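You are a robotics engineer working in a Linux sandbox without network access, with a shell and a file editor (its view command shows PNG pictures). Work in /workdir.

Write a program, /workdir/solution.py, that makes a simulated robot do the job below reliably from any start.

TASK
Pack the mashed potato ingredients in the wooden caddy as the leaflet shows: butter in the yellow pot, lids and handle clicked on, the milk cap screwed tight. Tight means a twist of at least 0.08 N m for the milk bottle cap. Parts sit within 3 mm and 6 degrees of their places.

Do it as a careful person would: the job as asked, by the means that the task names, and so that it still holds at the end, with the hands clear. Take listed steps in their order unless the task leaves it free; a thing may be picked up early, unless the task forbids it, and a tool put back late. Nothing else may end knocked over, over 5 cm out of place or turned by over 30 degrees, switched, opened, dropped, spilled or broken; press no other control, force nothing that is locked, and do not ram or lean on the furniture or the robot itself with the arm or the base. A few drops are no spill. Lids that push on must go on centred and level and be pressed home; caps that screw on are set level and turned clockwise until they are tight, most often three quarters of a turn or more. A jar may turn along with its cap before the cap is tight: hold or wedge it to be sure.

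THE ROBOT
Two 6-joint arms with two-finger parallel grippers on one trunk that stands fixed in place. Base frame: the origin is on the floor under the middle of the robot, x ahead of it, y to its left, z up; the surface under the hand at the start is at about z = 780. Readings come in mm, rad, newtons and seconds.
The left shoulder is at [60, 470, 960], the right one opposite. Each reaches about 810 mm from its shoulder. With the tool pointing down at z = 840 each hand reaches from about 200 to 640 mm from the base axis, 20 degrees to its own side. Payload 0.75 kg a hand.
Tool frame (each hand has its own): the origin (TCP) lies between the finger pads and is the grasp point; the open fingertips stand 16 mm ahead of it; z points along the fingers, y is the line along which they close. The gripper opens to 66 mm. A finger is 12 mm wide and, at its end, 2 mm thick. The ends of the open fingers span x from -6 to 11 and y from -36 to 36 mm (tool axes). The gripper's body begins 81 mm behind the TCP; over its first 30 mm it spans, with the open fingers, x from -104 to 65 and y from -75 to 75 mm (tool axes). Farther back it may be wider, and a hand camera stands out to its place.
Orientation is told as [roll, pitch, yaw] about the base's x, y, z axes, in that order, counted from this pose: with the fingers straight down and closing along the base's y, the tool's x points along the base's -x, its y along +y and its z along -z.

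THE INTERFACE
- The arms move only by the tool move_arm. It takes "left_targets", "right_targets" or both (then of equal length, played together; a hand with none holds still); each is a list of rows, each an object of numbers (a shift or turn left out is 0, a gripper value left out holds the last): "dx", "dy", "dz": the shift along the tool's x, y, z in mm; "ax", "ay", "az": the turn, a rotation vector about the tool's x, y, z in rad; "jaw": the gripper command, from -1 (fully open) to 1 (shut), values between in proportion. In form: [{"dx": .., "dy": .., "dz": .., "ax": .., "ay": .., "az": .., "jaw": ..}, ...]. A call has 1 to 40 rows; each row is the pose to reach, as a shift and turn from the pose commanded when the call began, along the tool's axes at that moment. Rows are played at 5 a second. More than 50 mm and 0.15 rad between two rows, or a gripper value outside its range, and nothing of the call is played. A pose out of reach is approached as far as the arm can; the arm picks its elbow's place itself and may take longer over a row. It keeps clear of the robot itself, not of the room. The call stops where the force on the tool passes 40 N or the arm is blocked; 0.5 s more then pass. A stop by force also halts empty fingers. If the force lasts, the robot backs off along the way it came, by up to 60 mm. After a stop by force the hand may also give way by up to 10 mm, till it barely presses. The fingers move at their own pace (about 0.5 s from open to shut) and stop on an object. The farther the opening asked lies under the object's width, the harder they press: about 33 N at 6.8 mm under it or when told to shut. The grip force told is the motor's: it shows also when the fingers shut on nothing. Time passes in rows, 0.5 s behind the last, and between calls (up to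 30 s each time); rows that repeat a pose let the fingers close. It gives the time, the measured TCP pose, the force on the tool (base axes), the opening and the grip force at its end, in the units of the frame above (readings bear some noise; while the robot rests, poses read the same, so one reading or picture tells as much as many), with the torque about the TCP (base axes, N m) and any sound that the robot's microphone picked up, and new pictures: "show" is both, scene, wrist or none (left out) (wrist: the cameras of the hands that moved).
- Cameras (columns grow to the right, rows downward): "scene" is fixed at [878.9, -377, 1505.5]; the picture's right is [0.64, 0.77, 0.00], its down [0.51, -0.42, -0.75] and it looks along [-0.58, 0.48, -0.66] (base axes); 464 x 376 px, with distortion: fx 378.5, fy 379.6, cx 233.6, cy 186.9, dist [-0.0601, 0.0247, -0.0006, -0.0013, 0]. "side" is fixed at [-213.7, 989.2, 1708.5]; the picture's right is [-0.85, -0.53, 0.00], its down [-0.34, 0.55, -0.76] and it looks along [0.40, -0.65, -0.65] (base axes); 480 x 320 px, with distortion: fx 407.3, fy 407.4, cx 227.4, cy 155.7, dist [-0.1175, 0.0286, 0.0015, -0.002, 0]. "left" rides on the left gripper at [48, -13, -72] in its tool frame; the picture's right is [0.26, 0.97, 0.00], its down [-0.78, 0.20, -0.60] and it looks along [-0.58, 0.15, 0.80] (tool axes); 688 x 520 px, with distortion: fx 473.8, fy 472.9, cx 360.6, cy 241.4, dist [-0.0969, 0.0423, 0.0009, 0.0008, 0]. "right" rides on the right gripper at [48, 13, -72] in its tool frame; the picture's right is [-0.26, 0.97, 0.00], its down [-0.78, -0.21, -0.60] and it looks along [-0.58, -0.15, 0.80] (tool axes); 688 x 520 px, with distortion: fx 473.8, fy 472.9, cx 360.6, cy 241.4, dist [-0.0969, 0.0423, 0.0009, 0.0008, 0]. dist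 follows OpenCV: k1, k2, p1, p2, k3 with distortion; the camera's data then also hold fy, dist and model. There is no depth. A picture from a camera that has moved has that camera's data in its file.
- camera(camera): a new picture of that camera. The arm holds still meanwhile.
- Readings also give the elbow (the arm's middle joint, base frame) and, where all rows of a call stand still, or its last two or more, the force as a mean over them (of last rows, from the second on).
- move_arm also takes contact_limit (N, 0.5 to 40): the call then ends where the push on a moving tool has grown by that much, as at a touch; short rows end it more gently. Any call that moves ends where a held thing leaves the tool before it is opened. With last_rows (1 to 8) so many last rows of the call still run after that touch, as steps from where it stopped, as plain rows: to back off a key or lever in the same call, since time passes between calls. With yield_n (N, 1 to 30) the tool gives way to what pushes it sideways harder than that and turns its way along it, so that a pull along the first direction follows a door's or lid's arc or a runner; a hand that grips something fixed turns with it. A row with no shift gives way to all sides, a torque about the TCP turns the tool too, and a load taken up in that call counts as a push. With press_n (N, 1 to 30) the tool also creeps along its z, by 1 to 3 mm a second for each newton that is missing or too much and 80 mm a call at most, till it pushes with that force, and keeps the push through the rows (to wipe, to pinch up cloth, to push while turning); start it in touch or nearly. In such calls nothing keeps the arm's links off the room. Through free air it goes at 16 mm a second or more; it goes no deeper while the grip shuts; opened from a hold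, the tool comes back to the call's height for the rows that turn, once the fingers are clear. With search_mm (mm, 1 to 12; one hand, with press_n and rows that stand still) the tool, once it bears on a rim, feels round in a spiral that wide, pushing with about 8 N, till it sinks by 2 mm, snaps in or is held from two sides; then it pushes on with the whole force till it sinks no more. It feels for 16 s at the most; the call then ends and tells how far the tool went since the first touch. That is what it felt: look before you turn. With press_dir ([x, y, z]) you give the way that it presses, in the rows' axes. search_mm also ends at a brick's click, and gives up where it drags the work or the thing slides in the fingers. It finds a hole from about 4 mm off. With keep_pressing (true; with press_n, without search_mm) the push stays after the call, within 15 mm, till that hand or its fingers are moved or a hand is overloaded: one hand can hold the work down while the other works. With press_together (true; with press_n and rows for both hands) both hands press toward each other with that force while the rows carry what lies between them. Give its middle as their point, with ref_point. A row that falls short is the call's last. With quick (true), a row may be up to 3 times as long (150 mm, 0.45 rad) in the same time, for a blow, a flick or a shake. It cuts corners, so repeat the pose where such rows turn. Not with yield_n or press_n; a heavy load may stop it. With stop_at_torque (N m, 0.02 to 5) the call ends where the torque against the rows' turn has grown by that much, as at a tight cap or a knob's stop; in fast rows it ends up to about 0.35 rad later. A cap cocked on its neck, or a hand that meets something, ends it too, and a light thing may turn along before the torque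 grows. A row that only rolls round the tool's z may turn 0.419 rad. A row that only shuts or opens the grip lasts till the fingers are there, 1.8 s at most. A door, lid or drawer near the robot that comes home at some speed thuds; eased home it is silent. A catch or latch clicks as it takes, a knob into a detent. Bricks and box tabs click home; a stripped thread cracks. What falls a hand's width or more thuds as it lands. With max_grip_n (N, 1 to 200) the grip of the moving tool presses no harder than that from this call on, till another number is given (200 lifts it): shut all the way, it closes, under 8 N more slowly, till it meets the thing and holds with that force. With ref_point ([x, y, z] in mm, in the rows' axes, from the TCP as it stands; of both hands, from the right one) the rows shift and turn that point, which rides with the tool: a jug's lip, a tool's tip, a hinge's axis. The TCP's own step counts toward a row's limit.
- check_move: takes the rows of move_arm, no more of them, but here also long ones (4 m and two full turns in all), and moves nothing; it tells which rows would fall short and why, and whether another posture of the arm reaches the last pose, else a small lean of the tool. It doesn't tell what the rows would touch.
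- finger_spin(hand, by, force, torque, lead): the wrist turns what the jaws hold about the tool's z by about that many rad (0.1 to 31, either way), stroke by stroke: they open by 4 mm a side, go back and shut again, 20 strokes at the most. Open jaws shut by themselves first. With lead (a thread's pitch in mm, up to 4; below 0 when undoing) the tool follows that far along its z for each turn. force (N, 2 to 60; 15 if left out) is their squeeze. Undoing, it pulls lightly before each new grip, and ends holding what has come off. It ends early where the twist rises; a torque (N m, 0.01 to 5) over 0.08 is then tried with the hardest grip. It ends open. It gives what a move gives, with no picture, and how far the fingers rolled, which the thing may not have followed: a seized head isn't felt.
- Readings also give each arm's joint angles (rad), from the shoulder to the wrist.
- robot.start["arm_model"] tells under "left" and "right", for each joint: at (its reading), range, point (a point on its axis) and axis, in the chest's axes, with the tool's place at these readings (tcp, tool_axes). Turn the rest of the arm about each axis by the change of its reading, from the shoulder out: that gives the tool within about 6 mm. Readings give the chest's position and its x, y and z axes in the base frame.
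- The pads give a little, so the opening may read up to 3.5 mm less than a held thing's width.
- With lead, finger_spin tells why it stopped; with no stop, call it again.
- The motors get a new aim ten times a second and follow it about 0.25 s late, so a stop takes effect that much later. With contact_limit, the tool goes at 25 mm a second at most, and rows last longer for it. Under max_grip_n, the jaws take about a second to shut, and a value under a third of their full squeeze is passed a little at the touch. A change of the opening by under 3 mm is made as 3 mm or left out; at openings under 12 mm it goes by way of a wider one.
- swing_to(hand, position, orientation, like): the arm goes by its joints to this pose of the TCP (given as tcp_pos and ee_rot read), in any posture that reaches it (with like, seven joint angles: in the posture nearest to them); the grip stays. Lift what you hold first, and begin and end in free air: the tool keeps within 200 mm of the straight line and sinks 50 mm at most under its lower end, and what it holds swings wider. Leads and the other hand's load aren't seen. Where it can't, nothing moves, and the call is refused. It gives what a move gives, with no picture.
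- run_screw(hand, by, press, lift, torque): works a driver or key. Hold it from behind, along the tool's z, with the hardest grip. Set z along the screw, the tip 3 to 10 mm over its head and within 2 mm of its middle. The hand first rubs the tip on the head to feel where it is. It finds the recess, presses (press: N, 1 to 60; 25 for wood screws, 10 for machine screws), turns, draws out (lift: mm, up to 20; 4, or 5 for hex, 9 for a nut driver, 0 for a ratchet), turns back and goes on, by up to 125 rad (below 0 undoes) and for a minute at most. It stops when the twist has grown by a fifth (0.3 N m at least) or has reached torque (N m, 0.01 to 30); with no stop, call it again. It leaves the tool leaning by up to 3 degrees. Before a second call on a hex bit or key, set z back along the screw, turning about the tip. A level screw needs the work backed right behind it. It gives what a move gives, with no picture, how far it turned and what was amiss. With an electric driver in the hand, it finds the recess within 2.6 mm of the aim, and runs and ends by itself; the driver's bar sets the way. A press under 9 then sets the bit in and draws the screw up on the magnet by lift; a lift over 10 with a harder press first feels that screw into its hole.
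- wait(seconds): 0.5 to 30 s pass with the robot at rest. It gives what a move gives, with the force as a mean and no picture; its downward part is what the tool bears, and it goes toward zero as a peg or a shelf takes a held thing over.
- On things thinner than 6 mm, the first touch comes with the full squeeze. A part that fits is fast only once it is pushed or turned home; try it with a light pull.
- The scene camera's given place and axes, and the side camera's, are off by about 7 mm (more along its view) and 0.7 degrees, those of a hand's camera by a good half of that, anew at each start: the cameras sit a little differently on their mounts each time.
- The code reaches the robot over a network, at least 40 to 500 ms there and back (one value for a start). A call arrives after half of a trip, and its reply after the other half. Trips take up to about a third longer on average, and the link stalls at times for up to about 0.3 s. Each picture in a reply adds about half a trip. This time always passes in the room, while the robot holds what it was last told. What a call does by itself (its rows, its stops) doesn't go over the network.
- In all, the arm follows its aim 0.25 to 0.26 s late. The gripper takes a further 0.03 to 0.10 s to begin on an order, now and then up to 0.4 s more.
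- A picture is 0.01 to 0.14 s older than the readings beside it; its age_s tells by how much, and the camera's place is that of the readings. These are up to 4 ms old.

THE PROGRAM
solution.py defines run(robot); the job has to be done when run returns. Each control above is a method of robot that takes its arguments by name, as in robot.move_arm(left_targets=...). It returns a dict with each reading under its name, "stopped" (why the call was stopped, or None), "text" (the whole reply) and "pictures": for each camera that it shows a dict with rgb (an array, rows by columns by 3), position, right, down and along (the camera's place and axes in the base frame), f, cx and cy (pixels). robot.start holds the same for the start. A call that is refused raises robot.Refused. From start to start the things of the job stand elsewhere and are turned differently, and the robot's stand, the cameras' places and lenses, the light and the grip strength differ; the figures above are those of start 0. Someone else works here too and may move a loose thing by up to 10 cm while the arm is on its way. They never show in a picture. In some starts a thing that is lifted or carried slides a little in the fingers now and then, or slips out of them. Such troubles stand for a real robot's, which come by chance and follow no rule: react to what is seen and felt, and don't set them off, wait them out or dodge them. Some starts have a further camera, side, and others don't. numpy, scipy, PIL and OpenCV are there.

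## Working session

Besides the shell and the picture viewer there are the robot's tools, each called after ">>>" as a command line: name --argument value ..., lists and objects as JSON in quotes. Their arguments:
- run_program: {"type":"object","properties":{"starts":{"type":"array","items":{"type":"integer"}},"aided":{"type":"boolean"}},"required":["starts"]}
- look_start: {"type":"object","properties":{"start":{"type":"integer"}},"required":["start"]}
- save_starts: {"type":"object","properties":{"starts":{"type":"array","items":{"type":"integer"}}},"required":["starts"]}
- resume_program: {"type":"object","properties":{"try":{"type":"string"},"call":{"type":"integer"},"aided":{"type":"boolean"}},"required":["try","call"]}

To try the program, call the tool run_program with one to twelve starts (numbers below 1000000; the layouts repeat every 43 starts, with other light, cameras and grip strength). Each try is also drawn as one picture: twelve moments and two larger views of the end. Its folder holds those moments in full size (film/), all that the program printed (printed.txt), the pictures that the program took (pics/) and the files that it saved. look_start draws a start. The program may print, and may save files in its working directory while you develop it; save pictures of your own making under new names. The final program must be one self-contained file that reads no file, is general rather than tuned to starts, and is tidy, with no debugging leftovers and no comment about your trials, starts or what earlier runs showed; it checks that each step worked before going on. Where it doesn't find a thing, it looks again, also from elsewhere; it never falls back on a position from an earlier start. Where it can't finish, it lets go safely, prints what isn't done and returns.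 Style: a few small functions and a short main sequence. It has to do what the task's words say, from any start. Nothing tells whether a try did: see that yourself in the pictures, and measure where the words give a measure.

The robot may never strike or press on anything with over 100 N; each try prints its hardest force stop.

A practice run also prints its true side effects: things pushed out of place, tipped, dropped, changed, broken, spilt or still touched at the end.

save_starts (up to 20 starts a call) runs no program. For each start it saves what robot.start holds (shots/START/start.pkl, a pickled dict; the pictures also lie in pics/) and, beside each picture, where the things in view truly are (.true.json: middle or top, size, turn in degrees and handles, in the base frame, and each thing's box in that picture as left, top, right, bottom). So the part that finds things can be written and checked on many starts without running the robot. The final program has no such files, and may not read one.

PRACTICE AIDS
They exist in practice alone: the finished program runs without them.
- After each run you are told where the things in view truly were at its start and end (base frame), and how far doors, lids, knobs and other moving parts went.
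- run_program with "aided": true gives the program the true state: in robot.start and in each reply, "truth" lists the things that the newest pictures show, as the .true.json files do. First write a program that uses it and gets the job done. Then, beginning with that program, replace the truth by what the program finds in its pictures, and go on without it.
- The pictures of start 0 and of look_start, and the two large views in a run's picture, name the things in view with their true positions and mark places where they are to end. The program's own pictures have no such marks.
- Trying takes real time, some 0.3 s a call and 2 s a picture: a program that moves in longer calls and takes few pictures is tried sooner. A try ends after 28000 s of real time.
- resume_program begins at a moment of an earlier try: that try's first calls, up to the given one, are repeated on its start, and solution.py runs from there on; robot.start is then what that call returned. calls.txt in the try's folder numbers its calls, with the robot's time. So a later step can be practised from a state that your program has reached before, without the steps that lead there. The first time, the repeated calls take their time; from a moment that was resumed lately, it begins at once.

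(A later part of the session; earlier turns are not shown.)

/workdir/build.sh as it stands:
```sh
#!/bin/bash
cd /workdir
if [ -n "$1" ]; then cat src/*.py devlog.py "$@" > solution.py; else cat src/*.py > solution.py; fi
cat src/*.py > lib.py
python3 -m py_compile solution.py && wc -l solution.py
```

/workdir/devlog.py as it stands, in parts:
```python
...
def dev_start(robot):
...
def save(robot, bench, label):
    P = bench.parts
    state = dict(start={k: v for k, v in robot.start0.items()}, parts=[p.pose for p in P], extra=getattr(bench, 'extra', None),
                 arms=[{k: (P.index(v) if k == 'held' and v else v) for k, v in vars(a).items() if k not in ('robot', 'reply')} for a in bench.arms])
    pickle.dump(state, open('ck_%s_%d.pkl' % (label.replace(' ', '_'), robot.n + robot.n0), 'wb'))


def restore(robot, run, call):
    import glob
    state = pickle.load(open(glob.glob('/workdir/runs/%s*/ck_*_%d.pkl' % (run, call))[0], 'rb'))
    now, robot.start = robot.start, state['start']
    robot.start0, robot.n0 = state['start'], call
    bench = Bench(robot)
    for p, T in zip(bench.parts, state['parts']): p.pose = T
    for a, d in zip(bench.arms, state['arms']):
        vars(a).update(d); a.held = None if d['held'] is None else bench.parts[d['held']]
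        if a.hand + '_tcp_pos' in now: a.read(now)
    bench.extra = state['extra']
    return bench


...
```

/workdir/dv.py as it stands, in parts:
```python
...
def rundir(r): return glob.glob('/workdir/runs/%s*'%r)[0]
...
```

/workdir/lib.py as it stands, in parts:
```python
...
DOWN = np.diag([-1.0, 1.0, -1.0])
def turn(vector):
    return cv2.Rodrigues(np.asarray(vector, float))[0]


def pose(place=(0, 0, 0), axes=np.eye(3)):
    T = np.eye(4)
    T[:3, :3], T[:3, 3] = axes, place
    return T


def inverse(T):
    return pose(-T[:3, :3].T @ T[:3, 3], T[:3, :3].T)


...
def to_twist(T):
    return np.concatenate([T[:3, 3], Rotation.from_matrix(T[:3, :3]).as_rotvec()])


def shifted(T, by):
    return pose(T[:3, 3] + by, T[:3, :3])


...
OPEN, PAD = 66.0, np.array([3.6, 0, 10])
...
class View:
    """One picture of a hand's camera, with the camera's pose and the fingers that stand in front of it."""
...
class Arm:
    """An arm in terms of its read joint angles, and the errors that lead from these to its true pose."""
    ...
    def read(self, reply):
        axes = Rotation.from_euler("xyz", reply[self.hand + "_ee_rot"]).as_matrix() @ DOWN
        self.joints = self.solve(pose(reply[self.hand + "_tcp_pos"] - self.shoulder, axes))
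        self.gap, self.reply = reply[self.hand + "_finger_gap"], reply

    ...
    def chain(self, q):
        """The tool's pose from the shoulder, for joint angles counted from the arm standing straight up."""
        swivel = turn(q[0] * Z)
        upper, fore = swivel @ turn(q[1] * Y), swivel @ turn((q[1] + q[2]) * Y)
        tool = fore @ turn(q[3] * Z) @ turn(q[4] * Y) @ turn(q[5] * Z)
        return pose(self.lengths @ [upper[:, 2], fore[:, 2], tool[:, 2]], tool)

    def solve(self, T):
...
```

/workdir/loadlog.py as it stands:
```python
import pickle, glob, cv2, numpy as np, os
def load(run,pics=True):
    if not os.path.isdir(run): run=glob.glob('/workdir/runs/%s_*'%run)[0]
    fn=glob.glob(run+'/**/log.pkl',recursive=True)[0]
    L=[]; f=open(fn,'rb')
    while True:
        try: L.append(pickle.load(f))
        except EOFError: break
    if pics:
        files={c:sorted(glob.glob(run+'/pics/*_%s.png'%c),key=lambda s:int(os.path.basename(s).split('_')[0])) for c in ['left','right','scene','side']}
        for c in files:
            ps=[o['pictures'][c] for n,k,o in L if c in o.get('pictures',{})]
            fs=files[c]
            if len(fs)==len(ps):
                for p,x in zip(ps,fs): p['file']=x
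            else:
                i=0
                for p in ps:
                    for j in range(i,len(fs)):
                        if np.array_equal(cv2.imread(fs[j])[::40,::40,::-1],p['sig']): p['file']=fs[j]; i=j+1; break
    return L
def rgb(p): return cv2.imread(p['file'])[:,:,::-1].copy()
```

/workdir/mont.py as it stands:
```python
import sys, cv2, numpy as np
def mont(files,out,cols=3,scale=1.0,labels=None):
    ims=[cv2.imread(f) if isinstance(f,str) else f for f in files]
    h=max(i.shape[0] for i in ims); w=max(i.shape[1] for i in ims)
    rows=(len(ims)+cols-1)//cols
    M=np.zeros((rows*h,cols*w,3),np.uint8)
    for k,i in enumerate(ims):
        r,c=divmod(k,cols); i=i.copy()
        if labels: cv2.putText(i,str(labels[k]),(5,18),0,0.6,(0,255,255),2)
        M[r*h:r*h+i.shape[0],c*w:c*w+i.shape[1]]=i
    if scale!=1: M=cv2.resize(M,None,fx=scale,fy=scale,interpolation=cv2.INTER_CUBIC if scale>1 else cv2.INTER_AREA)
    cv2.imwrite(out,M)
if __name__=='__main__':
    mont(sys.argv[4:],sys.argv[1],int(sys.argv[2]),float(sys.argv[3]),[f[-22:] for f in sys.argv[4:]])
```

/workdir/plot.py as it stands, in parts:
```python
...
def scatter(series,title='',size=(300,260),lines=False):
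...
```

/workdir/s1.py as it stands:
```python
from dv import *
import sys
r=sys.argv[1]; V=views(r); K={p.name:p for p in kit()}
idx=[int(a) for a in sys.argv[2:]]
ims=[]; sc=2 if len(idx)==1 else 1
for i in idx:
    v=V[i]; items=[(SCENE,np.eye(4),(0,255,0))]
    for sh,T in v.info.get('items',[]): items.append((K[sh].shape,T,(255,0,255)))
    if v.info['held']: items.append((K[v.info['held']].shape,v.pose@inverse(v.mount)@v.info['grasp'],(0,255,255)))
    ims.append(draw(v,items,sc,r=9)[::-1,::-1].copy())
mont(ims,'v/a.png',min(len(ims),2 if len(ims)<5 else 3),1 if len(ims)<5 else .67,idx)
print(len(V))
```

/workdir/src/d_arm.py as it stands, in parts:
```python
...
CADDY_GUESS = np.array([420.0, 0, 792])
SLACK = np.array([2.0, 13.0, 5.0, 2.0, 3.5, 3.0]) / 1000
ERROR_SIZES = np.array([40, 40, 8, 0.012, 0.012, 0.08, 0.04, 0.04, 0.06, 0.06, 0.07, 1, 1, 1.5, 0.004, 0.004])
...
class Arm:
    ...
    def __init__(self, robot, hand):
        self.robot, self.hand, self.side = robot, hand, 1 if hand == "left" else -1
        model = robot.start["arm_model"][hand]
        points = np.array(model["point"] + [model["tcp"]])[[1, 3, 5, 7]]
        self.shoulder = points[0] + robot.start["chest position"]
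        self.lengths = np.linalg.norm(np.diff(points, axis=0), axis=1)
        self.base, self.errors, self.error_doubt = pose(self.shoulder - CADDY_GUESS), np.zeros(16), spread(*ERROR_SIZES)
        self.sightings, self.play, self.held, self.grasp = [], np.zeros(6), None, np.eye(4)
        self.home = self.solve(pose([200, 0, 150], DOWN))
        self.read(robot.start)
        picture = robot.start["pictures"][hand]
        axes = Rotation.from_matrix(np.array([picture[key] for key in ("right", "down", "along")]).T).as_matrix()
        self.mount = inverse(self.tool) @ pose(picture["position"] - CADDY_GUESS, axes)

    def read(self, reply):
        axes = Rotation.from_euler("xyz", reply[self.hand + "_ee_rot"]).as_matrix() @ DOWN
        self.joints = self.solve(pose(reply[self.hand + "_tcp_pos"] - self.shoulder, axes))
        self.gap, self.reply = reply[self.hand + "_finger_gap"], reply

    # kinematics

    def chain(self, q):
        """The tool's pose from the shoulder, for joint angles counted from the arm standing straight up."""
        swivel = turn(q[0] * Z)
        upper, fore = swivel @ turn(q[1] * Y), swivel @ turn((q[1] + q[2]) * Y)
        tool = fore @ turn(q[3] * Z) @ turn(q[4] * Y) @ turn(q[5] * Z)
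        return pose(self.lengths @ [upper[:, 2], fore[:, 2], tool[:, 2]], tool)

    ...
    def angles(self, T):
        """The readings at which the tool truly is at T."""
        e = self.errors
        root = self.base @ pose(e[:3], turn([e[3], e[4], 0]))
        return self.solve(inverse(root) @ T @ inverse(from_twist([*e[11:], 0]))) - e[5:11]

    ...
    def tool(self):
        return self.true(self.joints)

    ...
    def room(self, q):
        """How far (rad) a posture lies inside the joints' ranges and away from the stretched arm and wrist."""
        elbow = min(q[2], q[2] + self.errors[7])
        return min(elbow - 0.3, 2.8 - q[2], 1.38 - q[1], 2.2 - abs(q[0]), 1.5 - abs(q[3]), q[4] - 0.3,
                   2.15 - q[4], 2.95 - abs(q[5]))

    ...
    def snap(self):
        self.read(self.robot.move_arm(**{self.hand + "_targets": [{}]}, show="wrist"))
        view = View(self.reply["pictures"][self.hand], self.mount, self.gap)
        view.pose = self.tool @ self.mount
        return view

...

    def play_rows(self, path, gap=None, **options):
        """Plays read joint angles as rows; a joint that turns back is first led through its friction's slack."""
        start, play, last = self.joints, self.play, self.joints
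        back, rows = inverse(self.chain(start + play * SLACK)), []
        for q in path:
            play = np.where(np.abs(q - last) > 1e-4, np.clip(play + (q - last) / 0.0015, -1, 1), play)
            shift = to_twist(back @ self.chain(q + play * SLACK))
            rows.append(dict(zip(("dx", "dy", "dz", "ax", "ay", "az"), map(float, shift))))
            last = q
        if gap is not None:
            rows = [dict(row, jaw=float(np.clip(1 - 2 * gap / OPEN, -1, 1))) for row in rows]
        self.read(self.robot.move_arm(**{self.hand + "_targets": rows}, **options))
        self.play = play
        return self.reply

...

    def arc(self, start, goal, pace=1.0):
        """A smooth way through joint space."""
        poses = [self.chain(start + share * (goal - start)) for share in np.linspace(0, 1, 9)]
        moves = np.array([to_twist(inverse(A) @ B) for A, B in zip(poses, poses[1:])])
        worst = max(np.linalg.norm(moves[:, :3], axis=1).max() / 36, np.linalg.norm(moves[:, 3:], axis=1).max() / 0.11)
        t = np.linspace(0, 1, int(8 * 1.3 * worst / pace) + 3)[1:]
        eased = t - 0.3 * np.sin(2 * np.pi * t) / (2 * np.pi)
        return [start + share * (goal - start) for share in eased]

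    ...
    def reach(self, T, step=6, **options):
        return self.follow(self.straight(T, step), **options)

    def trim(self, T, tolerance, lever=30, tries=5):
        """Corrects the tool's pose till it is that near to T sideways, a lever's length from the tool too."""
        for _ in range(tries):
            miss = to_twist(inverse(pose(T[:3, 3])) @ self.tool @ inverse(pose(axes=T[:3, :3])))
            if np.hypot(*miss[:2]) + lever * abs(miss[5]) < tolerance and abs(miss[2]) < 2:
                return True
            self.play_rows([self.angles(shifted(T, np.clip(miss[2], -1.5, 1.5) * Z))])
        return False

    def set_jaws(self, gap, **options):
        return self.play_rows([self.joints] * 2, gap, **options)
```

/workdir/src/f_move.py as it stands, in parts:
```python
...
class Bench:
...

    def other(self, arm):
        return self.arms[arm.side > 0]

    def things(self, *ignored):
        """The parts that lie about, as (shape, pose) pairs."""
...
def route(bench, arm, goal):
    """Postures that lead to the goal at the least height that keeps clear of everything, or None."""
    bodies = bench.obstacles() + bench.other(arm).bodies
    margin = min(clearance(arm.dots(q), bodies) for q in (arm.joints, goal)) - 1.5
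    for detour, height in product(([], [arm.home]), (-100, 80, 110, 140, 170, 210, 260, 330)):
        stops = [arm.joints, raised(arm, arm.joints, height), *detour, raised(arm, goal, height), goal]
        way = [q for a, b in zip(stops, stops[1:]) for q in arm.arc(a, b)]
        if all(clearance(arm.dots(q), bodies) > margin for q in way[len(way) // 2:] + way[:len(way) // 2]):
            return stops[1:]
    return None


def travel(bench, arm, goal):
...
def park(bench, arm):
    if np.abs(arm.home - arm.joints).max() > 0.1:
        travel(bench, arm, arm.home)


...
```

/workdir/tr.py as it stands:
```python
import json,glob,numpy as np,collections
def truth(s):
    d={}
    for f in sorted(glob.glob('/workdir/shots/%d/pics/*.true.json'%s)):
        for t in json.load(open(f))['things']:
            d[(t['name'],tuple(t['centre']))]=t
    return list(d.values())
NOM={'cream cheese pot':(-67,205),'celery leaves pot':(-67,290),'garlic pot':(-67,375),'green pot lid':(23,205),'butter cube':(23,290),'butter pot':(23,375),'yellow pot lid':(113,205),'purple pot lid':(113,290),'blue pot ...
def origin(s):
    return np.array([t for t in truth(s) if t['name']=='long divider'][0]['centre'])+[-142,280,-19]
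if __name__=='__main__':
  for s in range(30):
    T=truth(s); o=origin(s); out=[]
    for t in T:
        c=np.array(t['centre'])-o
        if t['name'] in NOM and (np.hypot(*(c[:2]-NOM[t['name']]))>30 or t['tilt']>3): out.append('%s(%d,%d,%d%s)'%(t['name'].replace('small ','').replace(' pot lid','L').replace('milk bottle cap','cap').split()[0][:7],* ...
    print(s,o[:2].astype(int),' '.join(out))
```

```bash
cd /workdir && python3 - <<'E'
from dv import *
L=loadlog.load(rundir('015'),False)
for n,k,o in L[-22:]:
    h=[x for x in k if x.endswith('targets')][0]; r=k[h]
    print('%.1f'%o['time'],h[0],len(r),np.array([r[-1].get(x,0) for x in('dx','dy','dz')]),np.array(o['right_tcp_pos']),o['right_force'],[t['centre'] for t in o.get('truth',[]) if t['name']=='long divider'])
L=loadlog.load(rundir('016'),False)
for n,k,o in L[1:24]:
    r=k.get('right_targets',[{}])
    print('%.1f'%o['time'],len(r),np.array([r[-1].get(x,0) for x in('dx','dy','dz')]),np.array(o['right_tcp_pos']),o['right_force'],k.get('press_n'))
E
```

```text
219.3 r 8 [ -0.97  -1.53 -31.76] [ 557.1 -328.1  857.2] [-0.4, -0.7, -3.1] [[557.0, -331.0, 836.0]]
221.0 r 3 [ -0.43   0.1  -48.16] [ 556.4 -328.3  905.5] [0.2, -0.4, -2.7] [[556.0, -331.0, 885.0]]
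224.4 r 13 [-281.18  142.57   17.99] [416.6 -49.2 911.8] [-3.6, -4.5, -0.7] [[418.0, -53.0, 891.0]]
225.9 r 3 [-0.55  1.25 39.46] [417.6 -45.4 876.3] [0.6, 0.7, 0.5] [[418.0, -49.0, 856.0]]
231.8 l 24 [ -31.8  -437.27   97.46] [417.1 -46.4 873.7] [1.4, 1.3, 0.1] [[418.0, -50.0, 853.0]]
233.1 l 2 [  9.6  -37.29  -0.11] [417.1 -46.5 873.3] [-0.2, 0.7, 0.6] [[418.0, -50.0, 853.0]]
234.6 l 3 [18.24 -2.02 42.05] [417.2 -46.7 872.7] [-0.4, 0.1, 0.4] [[418.0, -50.0, 852.0]]
235.7 l 1 [0 0 0] [417.1 -46.8 872.4] [-0.3, 0.1, -0.2] [[418.0, -50.0, 852.0]]
238.2 l 5 [ -36.2    9.3 -102.1] [417. -47. 872.] [0.1, 0.2, 0.5] [[418.0, -51.0, 851.0]]
242.1 l 15 [-52.13 138.82  23.93] [417.1 -47.5 871.4] [-0.7, -0.9, 1.7] [[418.0, -51.0, 851.0]]
243.8 l 4 [26.95 -9.14 88.59] [417.  -47.5 871.1] [-0.2, -0.6, 0.2] [[418.0, -51.0, 850.0]]
245.0 l 1 [0 0 0] [417.  -47.6 871. ] [-0.3, -0.7, 0.2] [[418.0, -51.0, 850.0]]
248.0 l 9 [-27.55 -79.48   8.28] [416.8 -47.4 870.3] [-0.5, -0.9, 1.2] [[418.0, -51.0, 850.0]]
249.3 l 2 [-1.56  0.49 -2.5 ] [416.8 -47.4 870.1] [-0.1, -1.0, 0.2] [[418.0, -51.0, 850.0]]
250.4 l 1 [0 0 0] [416.8 -47.4 870. ] [-0.9, -0.7, -0.2] [[418.0, -51.0, 850.0]]
252.3 r 3 [ -3.2   -0.83 -10.44] [416.8 -45.9 865. ] [5.3, 5.3, -1.4] [[418.0, -49.0, 844.0]]
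253.4 r 1 [-1.02 -1.43 -5.8 ] [417.6 -45.2 866.5] [5.4, 5.5, -1.5] [[419.0, -49.0, 846.0]]
254.5 r 1 [-1.11 -1.72 -7.23] [417.9 -45.8 872.7] [0.1, 0.2, -2.0] [[419.0, -49.0, 852.0]]
255.6 r 1 [-1.43 -0.    4.27] [418.4 -45.  873.9] [-1.4, -0.5, -2.2] [[420.0, -48.0, 853.0]]
256.7 l 1 [0 0 0] [418.9 -44.  874.3] [1.5, 1.5, -0.9] [[420.0, -47.0, 854.0]]
259.1 r 6 [ 3.8   3.86 24.5 ] [418.6 -42.4 869. ] [1.5, 2.1, 1.6] [[420.0, -45.0, 849.0]]
260.2 l 1 [0 0 0] [418.4 -42.4 868.6] [1.5, 2.0, 1.2] [[420.0, -45.0, 848.0]]
201.0 24 [-220.37  263.1   229.96] [ 476.7 -213.9  872.5] [-4.5, -1.6, 0.4] None
202.3 2 [ -3.97  -3.23 -16.2 ] [ 476.7 -208.8  873.6] [0.3, 0.5, -1.6] None
203.4 1 [0 0 0] [ 476.8 -208.5  874. ] [0.7, 0.1, -0.3] None
206.1 7 [ 5.65  7.84 53.34] [ 477.7 -210.7  838.6] [-0.3, -0.4, 1.2] None
207.2 1 [0 0 0] [ 477.7 -211.1  837.7] [0.1, -0.3, 1.6] None
209.0 3 [-1.92  1.2  16.79] [ 476.  -210.1  822.5] [0.2, 1.2, 1.3] None
210.1 1 [0 0 0] [ 475.3 -209.9  821.6] [0.7, -0.3, 1.2] None
211.9 3 [  0.21  -6.52 -29.75] [ 474.3 -211.8  827.3] [0.2, -0.1, -3.2] None
213.0 1 [0 0 0] [ 474.3 -211.9  827.8] [-0.4, 0.0, -2.1] None
234.1 1 [0 0 0] [ 477.3 -210.6  834.3] [2.0, 0.8, -1.1] None
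235.3 1 [0 0 0] [ 477.4 -210.6  834.5] [1.5, 0.9, -2.0] None
237.0 3 [ 0.15  6.71 28.86] [ 477.2 -210.7  822.2] [0.8, 0.5, 0.8] None
238.2 1 [0 0 0] [ 476.8 -210.7  820.9] [-0.1, -0.4, 1.0] None
240.9 8 [0. 0. 0.] [ 477.1 -210.1  810.3] [1.4, -0.3, 1.5] 2
242.0 1 [0 0 0] [ 476.9 -210.1  809.9] [0.8, -0.7, 1.1] None
243.9 3 [ -1.44  -5.31 -29.41] [ 474.3 -211.2  815.8] [-1.0, 0.5, -3.0] None
245.0 1 [0 0 0] [ 474.5 -211.2  816.1] [-0.1, -0.1, -2.4] None
246.4 1 [ 0.8  -0.45  0.78] [ 477.  -209.6  818.6] [4.7, 3.0, -1.8] None
247.6 1 [0 0 0] [ 477.1 -209.6  818.8] [4.8, 3.3, -1.2] None
250.3 8 [0. 0. 0.] [ 483.1 -206.1  814.8] [0.5, 0.6, 0.8] 5
251.4 1 [0 0 0] [ 482.8 -206.4  813.9] [1.5, 0.3, 1.5] None
253.2 3 [  0.98   4.35 -12.93] [ 475.  -210.7  816.3] [-2.0, -1.7, -0.5] None
254.3 1 [0 0 0] [ 475.1 -210.6  816.5] [-0.8, -0.8, -0.9] None
```

```bash
cd /workdir
cat > t_id.py <<'E'


def run(robot):
    import pickle
    arms = [Arm(robot, h) for h in ('left', 'right')]
    C = {a.hand: pose(robot.start[a.hand + '_tcp_pos'] - a.shoulder, DOWN) for a in arms}
    rng = np.random.default_rng(1); rec = []
    def send(QQ, tag):
        kw = {}
        for a, Q in zip(arms, QQ):
            back = inverse(C[a.hand])
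            kw[a.hand + '_targets'] = [dict(zip(("dx", "dy", "dz", "ax", "ay", "az"), map(float, to_twist(back @ a.chain(q))))) for q in Q]
            C[a.hand] = a.chain(Q[-1])
        o = robot.move_arm(**kw)
        for a in arms: a.read(o)
        rec.append((tag, [Q[-1] for Q in QQ], [a.joints for a in arms], o['time'], [np.r_[o[a.hand + '_force'], o[a.hand + '_torque']] for a in arms]))
    for r, tilt in ((420, 0), (560, 0), (640, 0.5)):
        goals = [a.solve(pose([r * np.cos(0.45), -a.side * r * np.sin(0.45), 25], turn(-a.side * .45 * Z) @ turn(-tilt * Y) @ turn(0.5 * Z) @ DOWN)) for a in arms]
        now = [a.solve(C[a.hand]) for a in arms]
        send([[n + (g - n) * s for s in np.linspace(0, 1, 21)[1:]] for n, g in zip(now, goals)], ('go', r))
        d = np.array([1, 1, 1, 1, 1, 1.]) / 1000
        size = np.array([1, 3, 2, 1.3, 1.5, 1.3])
        for k in [*range(0, 14), *range(14, -14, -1), *range(-14, 1)]:
            send([[g + d * size * k * 1.0] for g in goals], ('stair', r))
        for kind, shares in enumerate(([1, 1, .6, .3, .1, 0], [1, 1, 0])):
            for k in range(8):
                e = rng.normal(size=6) * 0.002
                send([[g + e - d * np.array([14, 55, 30, 18, 20, 18]) * s for s in shares] for g in goals], ('same', r, kind))
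        for k in range(6): send([[g + e] * 10 for g in goals], ('wait', r))
    pickle.dump(rec, open('rec.pkl', 'wb'))
E
./build.sh t_id.py
```

```text
1273 solution.py
```

>>> run_program --starts '[6,14]' --aided true

```text
start 6: the program crashed; ended at 306 s after 219 calls; force stops 0; side effects: none; picture: runs/017_start6/film.png
truly, at the start (base frame, mm): long divider middle [560.0, -330.0, 811.0], turned -90.0 degrees; short divider middle [515.0, -330.0, 811.0], turned -90.0 degrees; short divider middle [470.0, -330.0, 811.0], turned -90.0 degrees; garlic pot middle [344.0, 320.0, 820.0], turned -33.0 degrees; celery leaves pot middle [353.0, 240.0, 820.0], turned -90.0 degrees; cream cheese pot middle [353.0, 155.0, 820.0], turned -90.0 degrees; butter pot middle [455.0, 351.0, 820.0], turned 156.0 degrees; butter cube middle [443.0, 240.0, 804.0], turned -78.0 degrees; small milk bottle middle [363.0, -245.0, 837.0], turned -90.0 degrees; salt shaker middle [408.0, -370.0, 823.0], turned -90.0 degrees; pepper shaker middle [408.0, -432.0, 823.0], turned -90.0 degrees; purple pot lid middle [533.0, 240.0, 798.0], turned -90.0 degrees; green pot lid middle [443.0, 155.0, 798.0], turned -90.0 degrees; blue pot lid middle [533.0, 325.0, 798.0], turned -90.0 degrees; yellow pot lid middle [533.0, 155.0, 798.0], turned -90.0 degrees; milk bottle cap middle [348.0, -315.0, 799.0], turned -90.0 degrees
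truly, at the end (base frame, mm): long divider middle [560.0, -330.0, 811.0], turned -90.0 degrees; short divider middle [515.0, -330.0, 811.0], turned -90.0 degrees; short divider middle [470.0, -330.0, 811.0], turned -90.0 degrees; garlic pot middle [344.0, 320.0, 820.0], turned -33.0 degrees; celery leaves pot middle [353.0, 240.0, 820.0], turned -90.0 degrees; cream cheese pot middle [353.0, 155.0, 820.0], turned -90.0 degrees; butter pot middle [455.0, 351.0, 820.0], turned 156.0 degrees; butter cube middle [443.0, 240.0, 804.0], turned -78.0 degrees; small milk bottle middle [363.0, -245.0, 837.0], turned -90.0 degrees; salt shaker middle [408.0, -370.0, 823.0], turned -90.0 degrees; pepper shaker middle [408.0, -432.0, 823.0], turned -90.0 degrees; purple pot lid middle [533.0, 240.0, 798.0], turned -90.0 degrees; green pot lid middle [443.0, 155.0, 798.0], turned -90.0 degrees; blue pot lid middle [533.0, 325.0, 798.0], turned -90.0 degrees; yellow pot lid middle [533.0, 155.0, 798.0], turned -90.0 degrees; milk bottle cap middle [348.0, -315.0, 799.0], turned -90.0 degrees
Traceback (most recent call last):
  File "solution.py", line 1271, in run
    send([[g + e - d * np.array([14, 55, 30, 18, 20, 18]) * s for s in shares] for g in goals], ('same', r, kind))
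    ~~~~^^^^^^^^^^^^^^^^^^^^^^^^^^^^^^^^^^^^^^^^^^^^^^^^^^^^^^^^^^^^^^^^^^^^^^^^^^^^^^^^^^^^^^^^^^^^^^^^^^^^^^^^^^
  File "solution.py", line 1257, in send
    o = robot.move_arm(**kw)
Refused: row 1 steps farther than a row can; nothing moved

start 14: the program crashed; ended at 311 s after 219 calls; force stops 0; side effects: none; picture: runs/017_start14/film.png
truly, at the start (base frame, mm): long divider middle [460.0, -330.0, 811.0], turned -90.0 degrees; short divider middle [415.0, -330.0, 811.0], turned -90.0 degrees; short divider middle [370.0, -330.0, 811.0], turned -90.0 degrees; garlic pot middle [253.0, 325.0, 820.0], turned -90.0 degrees; celery leaves pot middle [253.0, 240.0, 820.0], turned -90.0 degrees; cream cheese pot middle [253.0, 155.0, 820.0], turned -90.0 degrees; butter pot middle [355.0, 337.0, 820.0], turned -53.0 degrees; butter cube middle [343.0, 240.0, 804.0], turned -78.0 degrees; small milk bottle middle [263.0, -245.0, 837.0], turned -90.0 degrees; salt shaker middle [308.0, -370.0, 823.0], turned -90.0 degrees; pepper shaker middle [348.0, -512.0, 811.0], turned -116.0 degrees; purple pot lid middle [433.0, 240.0, 798.0], turned -90.0 degrees; green pot lid middle [343.0, 155.0, 798.0], turned -90.0 degrees; blue pot lid middle [433.0, 325.0, 798.0], turned -90.0 degrees; yellow pot lid middle [433.0, 155.0, 798.0], turned -90.0 degrees; milk bottle cap middle [271.0, -501.0, 787.0], turned 51.0 degrees
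truly, at the end (base frame, mm): long divider middle [460.0, -330.0, 811.0], turned -90.0 degrees; short divider middle [415.0, -330.0, 811.0], turned -90.0 degrees; short divider middle [370.0, -330.0, 811.0], turned -90.0 degrees; garlic pot middle [253.0, 325.0, 820.0], turned -90.0 degrees; celery leaves pot middle [253.0, 240.0, 820.0], turned -90.0 degrees; cream cheese pot middle [253.0, 155.0, 820.0], turned -90.0 degrees; butter pot middle [355.0, 337.0, 820.0], turned -53.0 degrees; butter cube middle [343.0, 240.0, 804.0], turned -78.0 degrees; small milk bottle middle [263.0, -245.0, 837.0], turned -90.0 degrees; salt shaker middle [308.0, -370.0, 823.0], turned -90.0 degrees; pepper shaker middle [348.0, -512.0, 811.0], turned -116.0 degrees; purple pot lid middle [433.0, 240.0, 798.0], turned -90.0 degrees; green pot lid middle [343.0, 155.0, 798.0], turned -90.0 degrees; blue pot lid middle [433.0, 325.0, 798.0], turned -90.0 degrees; yellow pot lid middle [433.0, 155.0, 798.0], turned -90.0 degrees; milk bottle cap middle [271.0, -501.0, 787.0], turned 51.0 degrees
Traceback (most recent call last):
  File "solution.py", line 1271, in run
    send([[g + e - d * np.array([14, 55, 30, 18, 20, 18]) * s for s in shares] for g in goals], ('same', r, kind))
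    ~~~~^^^^^^^^^^^^^^^^^^^^^^^^^^^^^^^^^^^^^^^^^^^^^^^^^^^^^^^^^^^^^^^^^^^^^^^^^^^^^^^^^^^^^^^^^^^^^^^^^^^^^^^^^^
  File "solution.py", line 1257, in send
    o = robot.move_arm(**kw)
Refused: row 1 steps farther than a row can; nothing moved
```

```bash
cd /workdir && sed -i 's/\[1, 1, .6, .3, .1, 0\], \[1, 1, 0\]/[.5, 1, 1, .6, .3, .1, 0], [.5, 1, 1, .5, 0]/' t_id.py && ./build.sh t_id.py
```

```text
1273 solution.py
```

>>> run_program --starts '[6,14]' --aided true

```text
start 6: the program ran to its end; ended at 368 s after 240 calls; force stops 0; side effects: none; picture: runs/018_start6/film.png
truly, at the start (base frame, mm): long divider middle [560.0, -330.0, 811.0], turned -90.0 degrees; short divider middle [515.0, -330.0, 811.0], turned -90.0 degrees; short divider middle [470.0, -330.0, 811.0], turned -90.0 degrees; garlic pot middle [344.0, 320.0, 820.0], turned -33.0 degrees; celery leaves pot middle [353.0, 240.0, 820.0], turned -90.0 degrees; cream cheese pot middle [353.0, 155.0, 820.0], turned -90.0 degrees; butter pot middle [455.0, 351.0, 820.0], turned 156.0 degrees; butter cube middle [443.0, 240.0, 804.0], turned -78.0 degrees; small milk bottle middle [363.0, -245.0, 837.0], turned -90.0 degrees; salt shaker middle [408.0, -370.0, 823.0], turned -90.0 degrees; pepper shaker middle [408.0, -432.0, 823.0], turned -90.0 degrees; purple pot lid middle [533.0, 240.0, 798.0], turned -90.0 degrees; green pot lid middle [443.0, 155.0, 798.0], turned -90.0 degrees; blue pot lid middle [533.0, 325.0, 798.0], turned -90.0 degrees; yellow pot lid middle [533.0, 155.0, 798.0], turned -90.0 degrees; milk bottle cap middle [348.0, -315.0, 799.0], turned -90.0 degrees
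truly, at the end (base frame, mm): long divider middle [560.0, -330.0, 811.0], turned -90.0 degrees; short divider middle [515.0, -330.0, 811.0], turned -90.0 degrees; short divider middle [470.0, -330.0, 811.0], turned -90.0 degrees; garlic pot middle [344.0, 320.0, 820.0], turned -33.0 degrees; celery leaves pot middle [353.0, 240.0, 820.0], turned -90.0 degrees; cream cheese pot middle [353.0, 155.0, 820.0], turned -90.0 degrees; butter pot middle [455.0, 351.0, 820.0], turned 156.0 degrees; butter cube middle [443.0, 240.0, 804.0], turned -78.0 degrees; small milk bottle middle [363.0, -245.0, 837.0], turned -90.0 degrees; salt shaker middle [408.0, -370.0, 823.0], turned -90.0 degrees; pepper shaker middle [408.0, -432.0, 823.0], turned -90.0 degrees; purple pot lid middle [533.0, 240.0, 798.0], turned -90.0 degrees; green pot lid middle [443.0, 155.0, 798.0], turned -90.0 degrees; blue pot lid middle [533.0, 325.0, 798.0], turned -90.0 degrees; yellow pot lid middle [533.0, 155.0, 798.0], turned -90.0 degrees; milk bottle cap middle [348.0, -315.0, 799.0], turned -90.0 degrees

start 14: the program ran to its end; ended at 373 s after 240 calls; force stops 0; side effects: none; picture: runs/018_start14/film.png
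truly, at the start (base frame, mm): long divider middle [460.0, -330.0, 811.0], turned -90.0 degrees; short divider middle [415.0, -330.0, 811.0], turned -90.0 degrees; short divider middle [370.0, -330.0, 811.0], turned -90.0 degrees; garlic pot middle [253.0, 325.0, 820.0], turned -90.0 degrees; celery leaves pot middle [253.0, 240.0, 820.0], turned -90.0 degrees; cream cheese pot middle [253.0, 155.0, 820.0], turned -90.0 degrees; butter pot middle [355.0, 337.0, 820.0], turned -53.0 degrees; butter cube middle [343.0, 240.0, 804.0], turned -78.0 degrees; small milk bottle middle [263.0, -245.0, 837.0], turned -90.0 degrees; salt shaker middle [308.0, -370.0, 823.0], turned -90.0 degrees; pepper shaker middle [348.0, -512.0, 811.0], turned -116.0 degrees; purple pot lid middle [433.0, 240.0, 798.0], turned -90.0 degrees; green pot lid middle [343.0, 155.0, 798.0], turned -90.0 degrees; blue pot lid middle [433.0, 325.0, 798.0], turned -90.0 degrees; yellow pot lid middle [433.0, 155.0, 798.0], turned -90.0 degrees; milk bottle cap middle [271.0, -501.0, 787.0], turned 51.0 degrees
truly, at the end (base frame, mm): long divider middle [460.0, -330.0, 811.0], turned -90.0 degrees; short divider middle [415.0, -330.0, 811.0], turned -90.0 degrees; short divider middle [370.0, -330.0, 811.0], turned -90.0 degrees; garlic pot middle [253.0, 325.0, 820.0], turned -90.0 degrees; celery leaves pot middle [253.0, 240.0, 820.0], turned -90.0 degrees; cream cheese pot middle [253.0, 155.0, 820.0], turned -90.0 degrees; butter pot middle [355.0, 337.0, 820.0], turned -53.0 degrees; butter cube middle [343.0, 240.0, 804.0], turned -78.0 degrees; small milk bottle middle [263.0, -245.0, 837.0], turned -90.0 degrees; salt shaker middle [308.0, -370.0, 823.0], turned -90.0 degrees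; pepper shaker middle [348.0, -512.0, 811.0], turned -116.0 degrees; purple pot lid middle [433.0, 240.0, 798.0], turned -90.0 degrees; green pot lid middle [343.0, 155.0, 798.0], turned -90.0 degrees; blue pot lid middle [433.0, 325.0, 798.0], turned -90.0 degrees; yellow pot lid middle [433.0, 155.0, 798.0], turned -90.0 degrees; milk bottle cap middle [271.0, -501.0, 787.0], turned 51.0 degrees
```

```bash
cd /workdir && cat > id.py <<'E'
from dv import *
from plot import scatter
R={s:pickle.load(open(rundir('018_start%d'%s)+'/rec.pkl','rb')) for s in (6,14)}
ims=[]
for r in (420,560,640):
  for j in range(6):
    S=[]
    for s in R:
      for a in (0,1):
        A=[x for x in R[s] if x[0]==('stair',r)]; c=np.array([x[1][a][j] for x in A])*1000; q=np.array([x[2][a][j] for x in A])*1000
        S.append((c-c[0],q-c[0]))
    ims.append(scatter(S,'r%d j%d q vs cmd'%(r,j+1),(260,280),True))
  for kind in (0,1):
    for s in R:
      for a in (0,1):
        A=[x for x in R[s] if x[0]==('same',r,kind)]; l=np.array([x[1][a]-x[2][a] for x in A])*1000
        W=[x for x in R[s] if x[0]==('wait',r)]
        print(r,kind,s,a,'lag',l.mean(0).round(1),'sd',l[1:].std(0).round(1),('creep %s'%((W[-1][2][a]-A[-1][2][a])*1000).round(1)) if kind else '')
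mont(ims,'v/a.png',6)
E
python3 id.py
```

```text
420 0 6 0 lag [ -1.6   9.4  19.1   9.5 -16.4  -3.5] sd [1.4 2.1 4.5 1.8 3.  1.9] 
420 0 6 1 lag [ 1.7  4.  12.1  2.1 -5.4  3.9] sd [1.4 1.6 2.7 1.6 2.4 3.8] 
420 0 14 0 lag [ -0.7   5.6  21.4   8.3 -17.1  -3. ] sd [1.3 1.5 1.2 1.9 2.6 3.5] 
420 0 14 1 lag [ 3.8  5.1  8.   1.4 -1.4  5.4] sd [1.  0.8 2.  0.9 1.6 2. ] 
420 1 6 0 lag [ -2.4   9.8  22.   10.5 -16.7  -3.3] sd [1.6 2.3 4.6 2.6 3.  3.3] creep [2.2 4.5 6.7 1.4 3.1 0. ]
420 1 6 1 lag [ 0.9  6.2 12.   4.5 -7.1  2.4] sd [1.4 2.5 3.3 2.4 2.8 2.6] creep [ 1.   2.3  8.3  1.4 -0.6 -0.2]
420 1 14 0 lag [ -1.5   7.2  21.6  11.6 -15.1  -3.6] sd [1.1 1.3 2.3 1.3 2.4 3.1] creep [ 3.3  5.4  6.1 -0.1  3.2  2.3]
420 1 14 1 lag [ 1.8  5.3  9.3  5.3 -0.7 -0.5] sd [1.1 1.2 2.  1.2 1.9 1.7] creep [1.6 5.5 5.7 2.1 3.7 1.2]
560 0 6 0 lag [ -1.2 -32.6  36.1   7.5 -28.1  -1.6] sd [ 0.9  5.8 17.4  1.4  8.9  1.2] 
560 0 6 1 lag [  0.1 -51.9 102.1   3.6 -57.4   2.5] sd [ 1.1  6.4 21.5  2.4 11.2  2. ] 
560 0 14 0 lag [ -0.9 -29.3  30.3   7.  -27.1  -1.7] sd [ 1.2 10.  14.6  2.4  8.7  1.1] 
560 0 14 1 lag [  1.4 -49.3  84.9   2.5 -46.9   0. ] sd [ 1.3  4.2 22.5  1.6 11.5  1.2] 
560 1 6 0 lag [ -1.3 -43.4  95.5   8.  -58.3  -1.9] sd [ 2.4 20.2 49.5  2.2 20.6  2.4] creep [ -0.9 -25.1  46.   -2.3 -21.   -1.5]
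560 1 6 1 lag [  0.7 -49.2 101.7   3.6 -56.8   3.9] sd [ 0.9 11.4 27.7  1.7 14.4  2.6] creep [ -2.3  10.4 -23.7   1.6  10.7  -1.8]
560 1 14 0 lag [ -1.1 -27.4  44.5   8.7 -33.5  -0.1] sd [ 0.6  7.6 26.6  1.7 13.4  2.4] creep [ 3.5  6.8 -6.3 -1.6  6.6  1. ]
560 1 14 1 lag [  1.6 -41.8  63.2   4.5 -33.2   0.8] sd [ 1.3  7.9 38.6  2.1 19.   2.3] creep [ 2.4  1.3 -6.8 -1.3  3.6 -0.1]
640 0 6 0 lag [ 4.  31.  18.1 15.2 -5.3  5.5] sd [0.7 3.2 7.  1.  5.8 2.3] 
640 0 6 1 lag [ 1.8 25.9 -6.2  0.7  5.5 11.6] sd [0.9 3.3 5.  1.2 3.9 2. ] 
640 0 14 0 lag [ -1.    3.3   8.2  10.5 -16.9  -1.8] sd [0.8 2.9 4.9 1.1 2.7 1.4] 
640 0 14 1 lag [  0.7  -4.2  17.9   4.6 -12.    0.2] sd [1.1 3.1 4.1 3.1 4.4 2.6] 
640 1 6 0 lag [ 3.8 29.1 27.1 15.5 -7.7  5.8] sd [2.  2.5 4.6 2.7 4.8 4.2] creep [1.9 4.8 9.  0.6 1.2 0.5]
640 1 6 1 lag [ 2.3 26.6 -4.   0.5  5.4 11.8] sd [1.7 3.5 8.8 2.4 5.5 2.1] creep [ 1.   6.   6.3  2.6  3.1 -1.8]
640 1 14 0 lag [ -1.4   4.1   8.   11.4 -13.7  -1.9] sd [0.5 2.3 3.9 1.2 3.2 2.2] creep [ 1.   5.   9.8  3.3  1.1 -0.9]
640 1 14 1 lag [  1.6  -7.1  22.9   2.6 -12.6   2.2] sd [1.3 2.6 6.7 2.5 3.6 3. ] creep [ 1.1  4.6 12.5  1.3 -2.1 -0. ]
```

View /workdir/v/a.png

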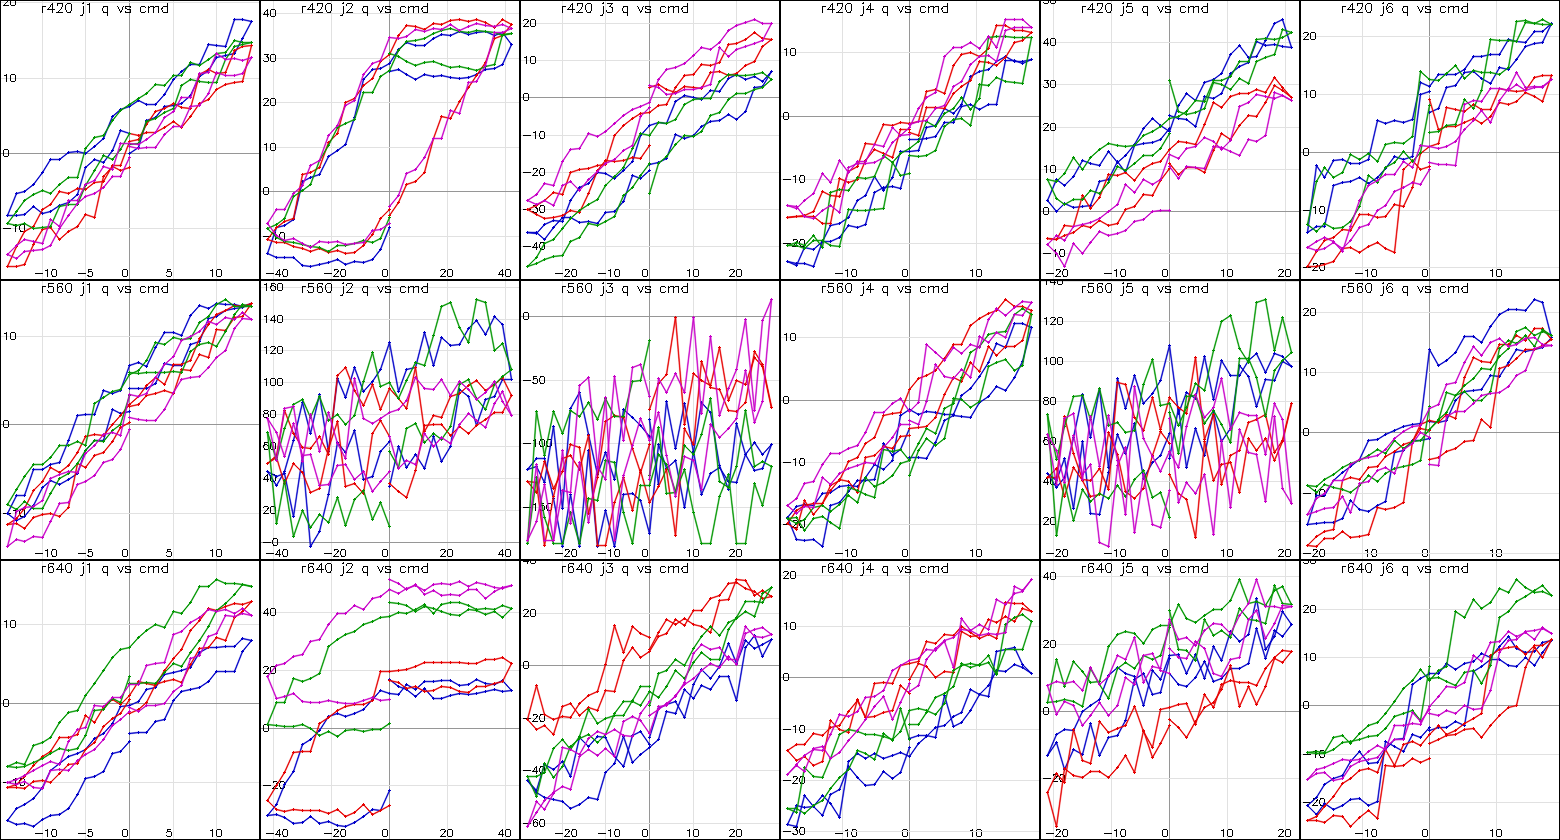

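```bash
cd /workdir
python3 - <<'E'
s=open('src/d_arm.py').read()
s=s.replace("SLACK = np.array([2.0, 13.0, 5.0, 2.0, 3.5, 3.0]) / 1000","SLACK = np.array([2.0, 20.0, 6.0, 2.5, 3.0, 4.0]) / 1000")
s=s.replace("self.sightings, self.play, self.held, self.grasp = [], np.zeros(6), None, np.eye(4)","self.sightings, self.lag, self.held, self.grasp = [], np.zeros(6), None, np.eye(4)\n        self.joints, self.other = None, None")
s=s.replace('''        self.joints = self.solve(pose(reply[self.hand + "_tcp_pos"] - self.shoulder, axes))
        self.gap, self.reply = reply[self.hand + "_finger_gap"], reply
''','''        joints = self.solve(pose(reply[self.hand + "_tcp_pos"] - self.shoulder, axes))
        if self.joints is not None:
            self.lag = self.lag - (joints - self.joints)
        self.joints, self.gap, self.reply = joints, reply[self.hand + "_finger_gap"], reply

    def call(self, rows, **options):
        reply = self.robot.move_arm(**{self.hand + "_targets": rows}, **options)
        self.read(reply)
        self.other.read(reply)
        return reply
''')
s=s.replace('''        self.read(self.robot.move_arm(**{self.hand + "_targets": [{}]}, show="wrist"))
        view = View(self.reply["pictures"][self.hand], self.mount, self.gap)''','''        view = View(self.call([{}], show="wrist")["pictures"][self.hand], self.mount, self.gap)''')
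a=s.index("    def play_rows("); b=s.index("    def arc(")
s=s[:a]+'''    def play(self, path, gap=None, relax=True, **options):
        """Plays postures as rows. Each joint's aim leads by its friction's slack and ends in the slack's middle."""
        start, way, aims = self.joints, np.zeros(6), []
        for last, q in zip([start] + path, path):
            way = np.clip(way + (q - last) / 0.001, -1, 1)
            aims.append(q + way * SLACK)
        aims += [aims[-1], aims[-1], path[-1]] if relax else []
        back = inverse(self.chain(start + self.lag))
        rows = [dict(zip(("dx", "dy", "dz", "ax", "ay", "az"), map(float, to_twist(back @ self.chain(q))))) for q in aims]
        if gap is not None:
            rows = [dict(row, jaw=float(np.clip(1 - 2 * gap / OPEN, -1, 1))) for row in rows]
        self.lag = aims[-1] - start
        stopped = self.call(rows, **options)["stopped"]
        moved = np.abs(self.joints - start) > 0.004
        self.lag = np.clip(np.where(moved, aims[-1] - path[-1], self.lag), -SLACK, SLACK) * (not stopped)
        return not stopped

    def follow(self, path, **options):
        return all(self.play(path[k:k + 24], **options) for k in range(0, len(path), 24))

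'''+s[b:]
s=s.replace("self.play_rows([self.angles","self.play([self.angles")
s=s.replace('''        return self.play_rows([self.joints] * 2, gap, **options)''','''        self.call([{"jaw": float(np.clip(1 - 2 * gap / OPEN, -1, 1))}] * 3, **options)''')
open('src/d_arm.py','w').write(s)
s=open('src/f_move.py').read()
s=s.replace('''
    def other(self, arm):
        return self.arms[arm.side > 0]
''','''        self.arms[0].other, self.arms[1].other = self.arms[::-1]
''')
open('src/f_move.py','w').write(s)
E
sed -i 's/bench\.other(arm)/arm.other/g' src/*.py
sed -i "s/if k not in ('robot', 'reply')/if k not in ('robot', 'reply', 'other')/; s/vars(a).update(d);/d.pop('play', 0); vars(a).update(d);/" devlog.py
cat > t_b.py <<'E'


def run(robot):
    robot = dev_start(robot); bench = restore(robot, '013', 67)
    rng = np.random.default_rng(0); out = []
    for arm in bench.arms:
        for k in range(14):
            T = pose([rng.uniform(-50, 40), arm.side * rng.uniform(0, 80), 70], turn(rng.uniform(-1.5, .3) * arm.side * Z) @ DOWN)
            if arm.room(arm.angles(shifted(T, 20 * Z))) < 0: continue
            travel(bench, arm, arm.angles(shifted(T, 20 * Z))); row = []
            miss = lambda T: np.r_[arm.tool[:3, 3] - T[:3, 3], to_twist(arm.tool @ inverse(T))[3:] * 1000]
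            row.append(miss(shifted(T, 20 * Z)))
            arm.reach(T, 4); row.append(miss(T))
            for i in range(4):
                arm.play([arm.angles(shifted(T, np.clip(miss(T)[2], -1.5, 1.5) * Z))]); row.append(miss(T))
            m = miss(T); arm.call([{}] * 25); row.append(miss(T) - m)
            T2 = shifted(arm.tool, -8 * Z); arm.reach(T2, 2); row.append(miss(T2))
            out.append(row)
        park(bench, arm)
    out = np.array(out); pickle.dump(out, open('rec.pkl', 'wb'))
    for k, n in enumerate('travel down t1 t2 t3 t4 creep insert'.split()):
        print(n, 'mean', out[:, k].mean(0).round(1), 'rms', np.sqrt((out[:, k] ** 2).mean(0)).round(1))
E
./build.sh t_b.py
```

```text
1270 solution.py
```

>>> resume_program --try "013_start6" --call 67 --aided true

```text
start 6: the program ran to its end; ended at 712 s after 196 calls; force stops 0; side effects: none; picture: runs/019_start6/film.png
truly, at the start (base frame, mm): long divider middle [560.0, -330.0, 811.0], turned -90.0 degrees; short divider middle [515.0, -330.0, 811.0], turned -90.0 degrees; short divider middle [470.0, -330.0, 811.0], turned -90.0 degrees; garlic pot middle [344.0, 320.0, 820.0], turned -33.0 degrees; celery leaves pot middle [353.0, 240.0, 820.0], turned -90.0 degrees; cream cheese pot middle [353.0, 155.0, 820.0], turned -90.0 degrees; butter pot middle [455.0, 351.0, 820.0], turned 156.0 degrees; butter cube middle [443.0, 240.0, 804.0], turned -78.0 degrees; small milk bottle middle [363.0, -245.0, 837.0], turned -90.0 degrees; salt shaker middle [408.0, -370.0, 823.0], turned -90.0 degrees; pepper shaker middle [408.0, -432.0, 823.0], turned -90.0 degrees; purple pot lid middle [533.0, 240.0, 798.0], turned -90.0 degrees; green pot lid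 middle [443.0, 155.0, 798.0], turned -90.0 degrees; blue pot lid middle [533.0, 325.0, 798.0], turned -90.0 degrees; yellow pot lid middle [533.0, 155.0, 798.0], turned -90.0 degrees; milk bottle cap middle [348.0, -315.0, 799.0], turned -90.0 degrees
truly, at the end (base frame, mm): long divider middle [560.0, -330.0, 811.0], turned -90.0 degrees; short divider middle [515.0, -330.0, 811.0], turned -90.0 degrees; short divider middle [470.0, -330.0, 811.0], turned -90.0 degrees; garlic pot middle [344.0, 320.0, 820.0], turned -33.0 degrees; celery leaves pot middle [353.0, 240.0, 820.0], turned -90.0 degrees; cream cheese pot middle [353.0, 155.0, 820.0], turned -90.0 degrees; butter pot middle [455.0, 351.0, 820.0], turned 156.0 degrees; butter cube middle [443.0, 240.0, 804.0], turned -78.0 degrees; small milk bottle middle [363.0, -245.0, 837.0], turned -90.0 degrees; salt shaker middle [408.0, -370.0, 823.0], turned -90.0 degrees; pepper shaker middle [408.0, -432.0, 823.0], turned -90.0 degrees; purple pot lid middle [533.0, 240.0, 798.0], turned -90.0 degrees; green pot lid middle [443.0, 155.0, 798.0], turned -90.0 degrees; blue pot lid middle [533.0, 325.0, 798.0], turned -90.0 degrees; yellow pot lid middle [533.0, 155.0, 798.0], turned -90.0 degrees; milk bottle cap middle [348.0, -315.0, 799.0], turned -90.0 degrees
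travel mean [ 0.4 -0.2 -0.5  0.1 -0.5 -0.3] rms [0.7 0.9 1.6 3.5 3.2 3. ]
down mean [-0.1 -0.1  0.1 -0.4  0.9  0.8] rms [0.8 1.  2.3 3.3 3.4 2.6]
t1 mean [ 0.3 -0.   0.4 -0.1 -0.9 -0.1] rms [0.9 0.6 1.9 2.4 2.3 2.9]
t2 mean [-0.  -0.   0.5 -0.7 -0.6  0.3] rms [0.8 0.9 2.6 3.4 2.7 2.9]
t3 mean [ 0.  -0.1  0.2 -0.5  0.6  0.1] rms [0.8 0.6 2.  3.2 3.3 2.2]
t4 mean [ 0.1 -0.  -0.6 -0.4 -0.3 -0.9] rms [0.7 0.9 2.2 3.5 2.6 2.4]
creep mean [-0.   0.   0.6 -0.4 -0.3 -0. ] rms [0.4 0.3 0.9 1.8 1.5 0.8]
insert mean [ 0.1 -0.3  1.4 -0.  -0.6  0.7] rms [0.8 0.9 2.4 2.9 3.3 1.8]
```

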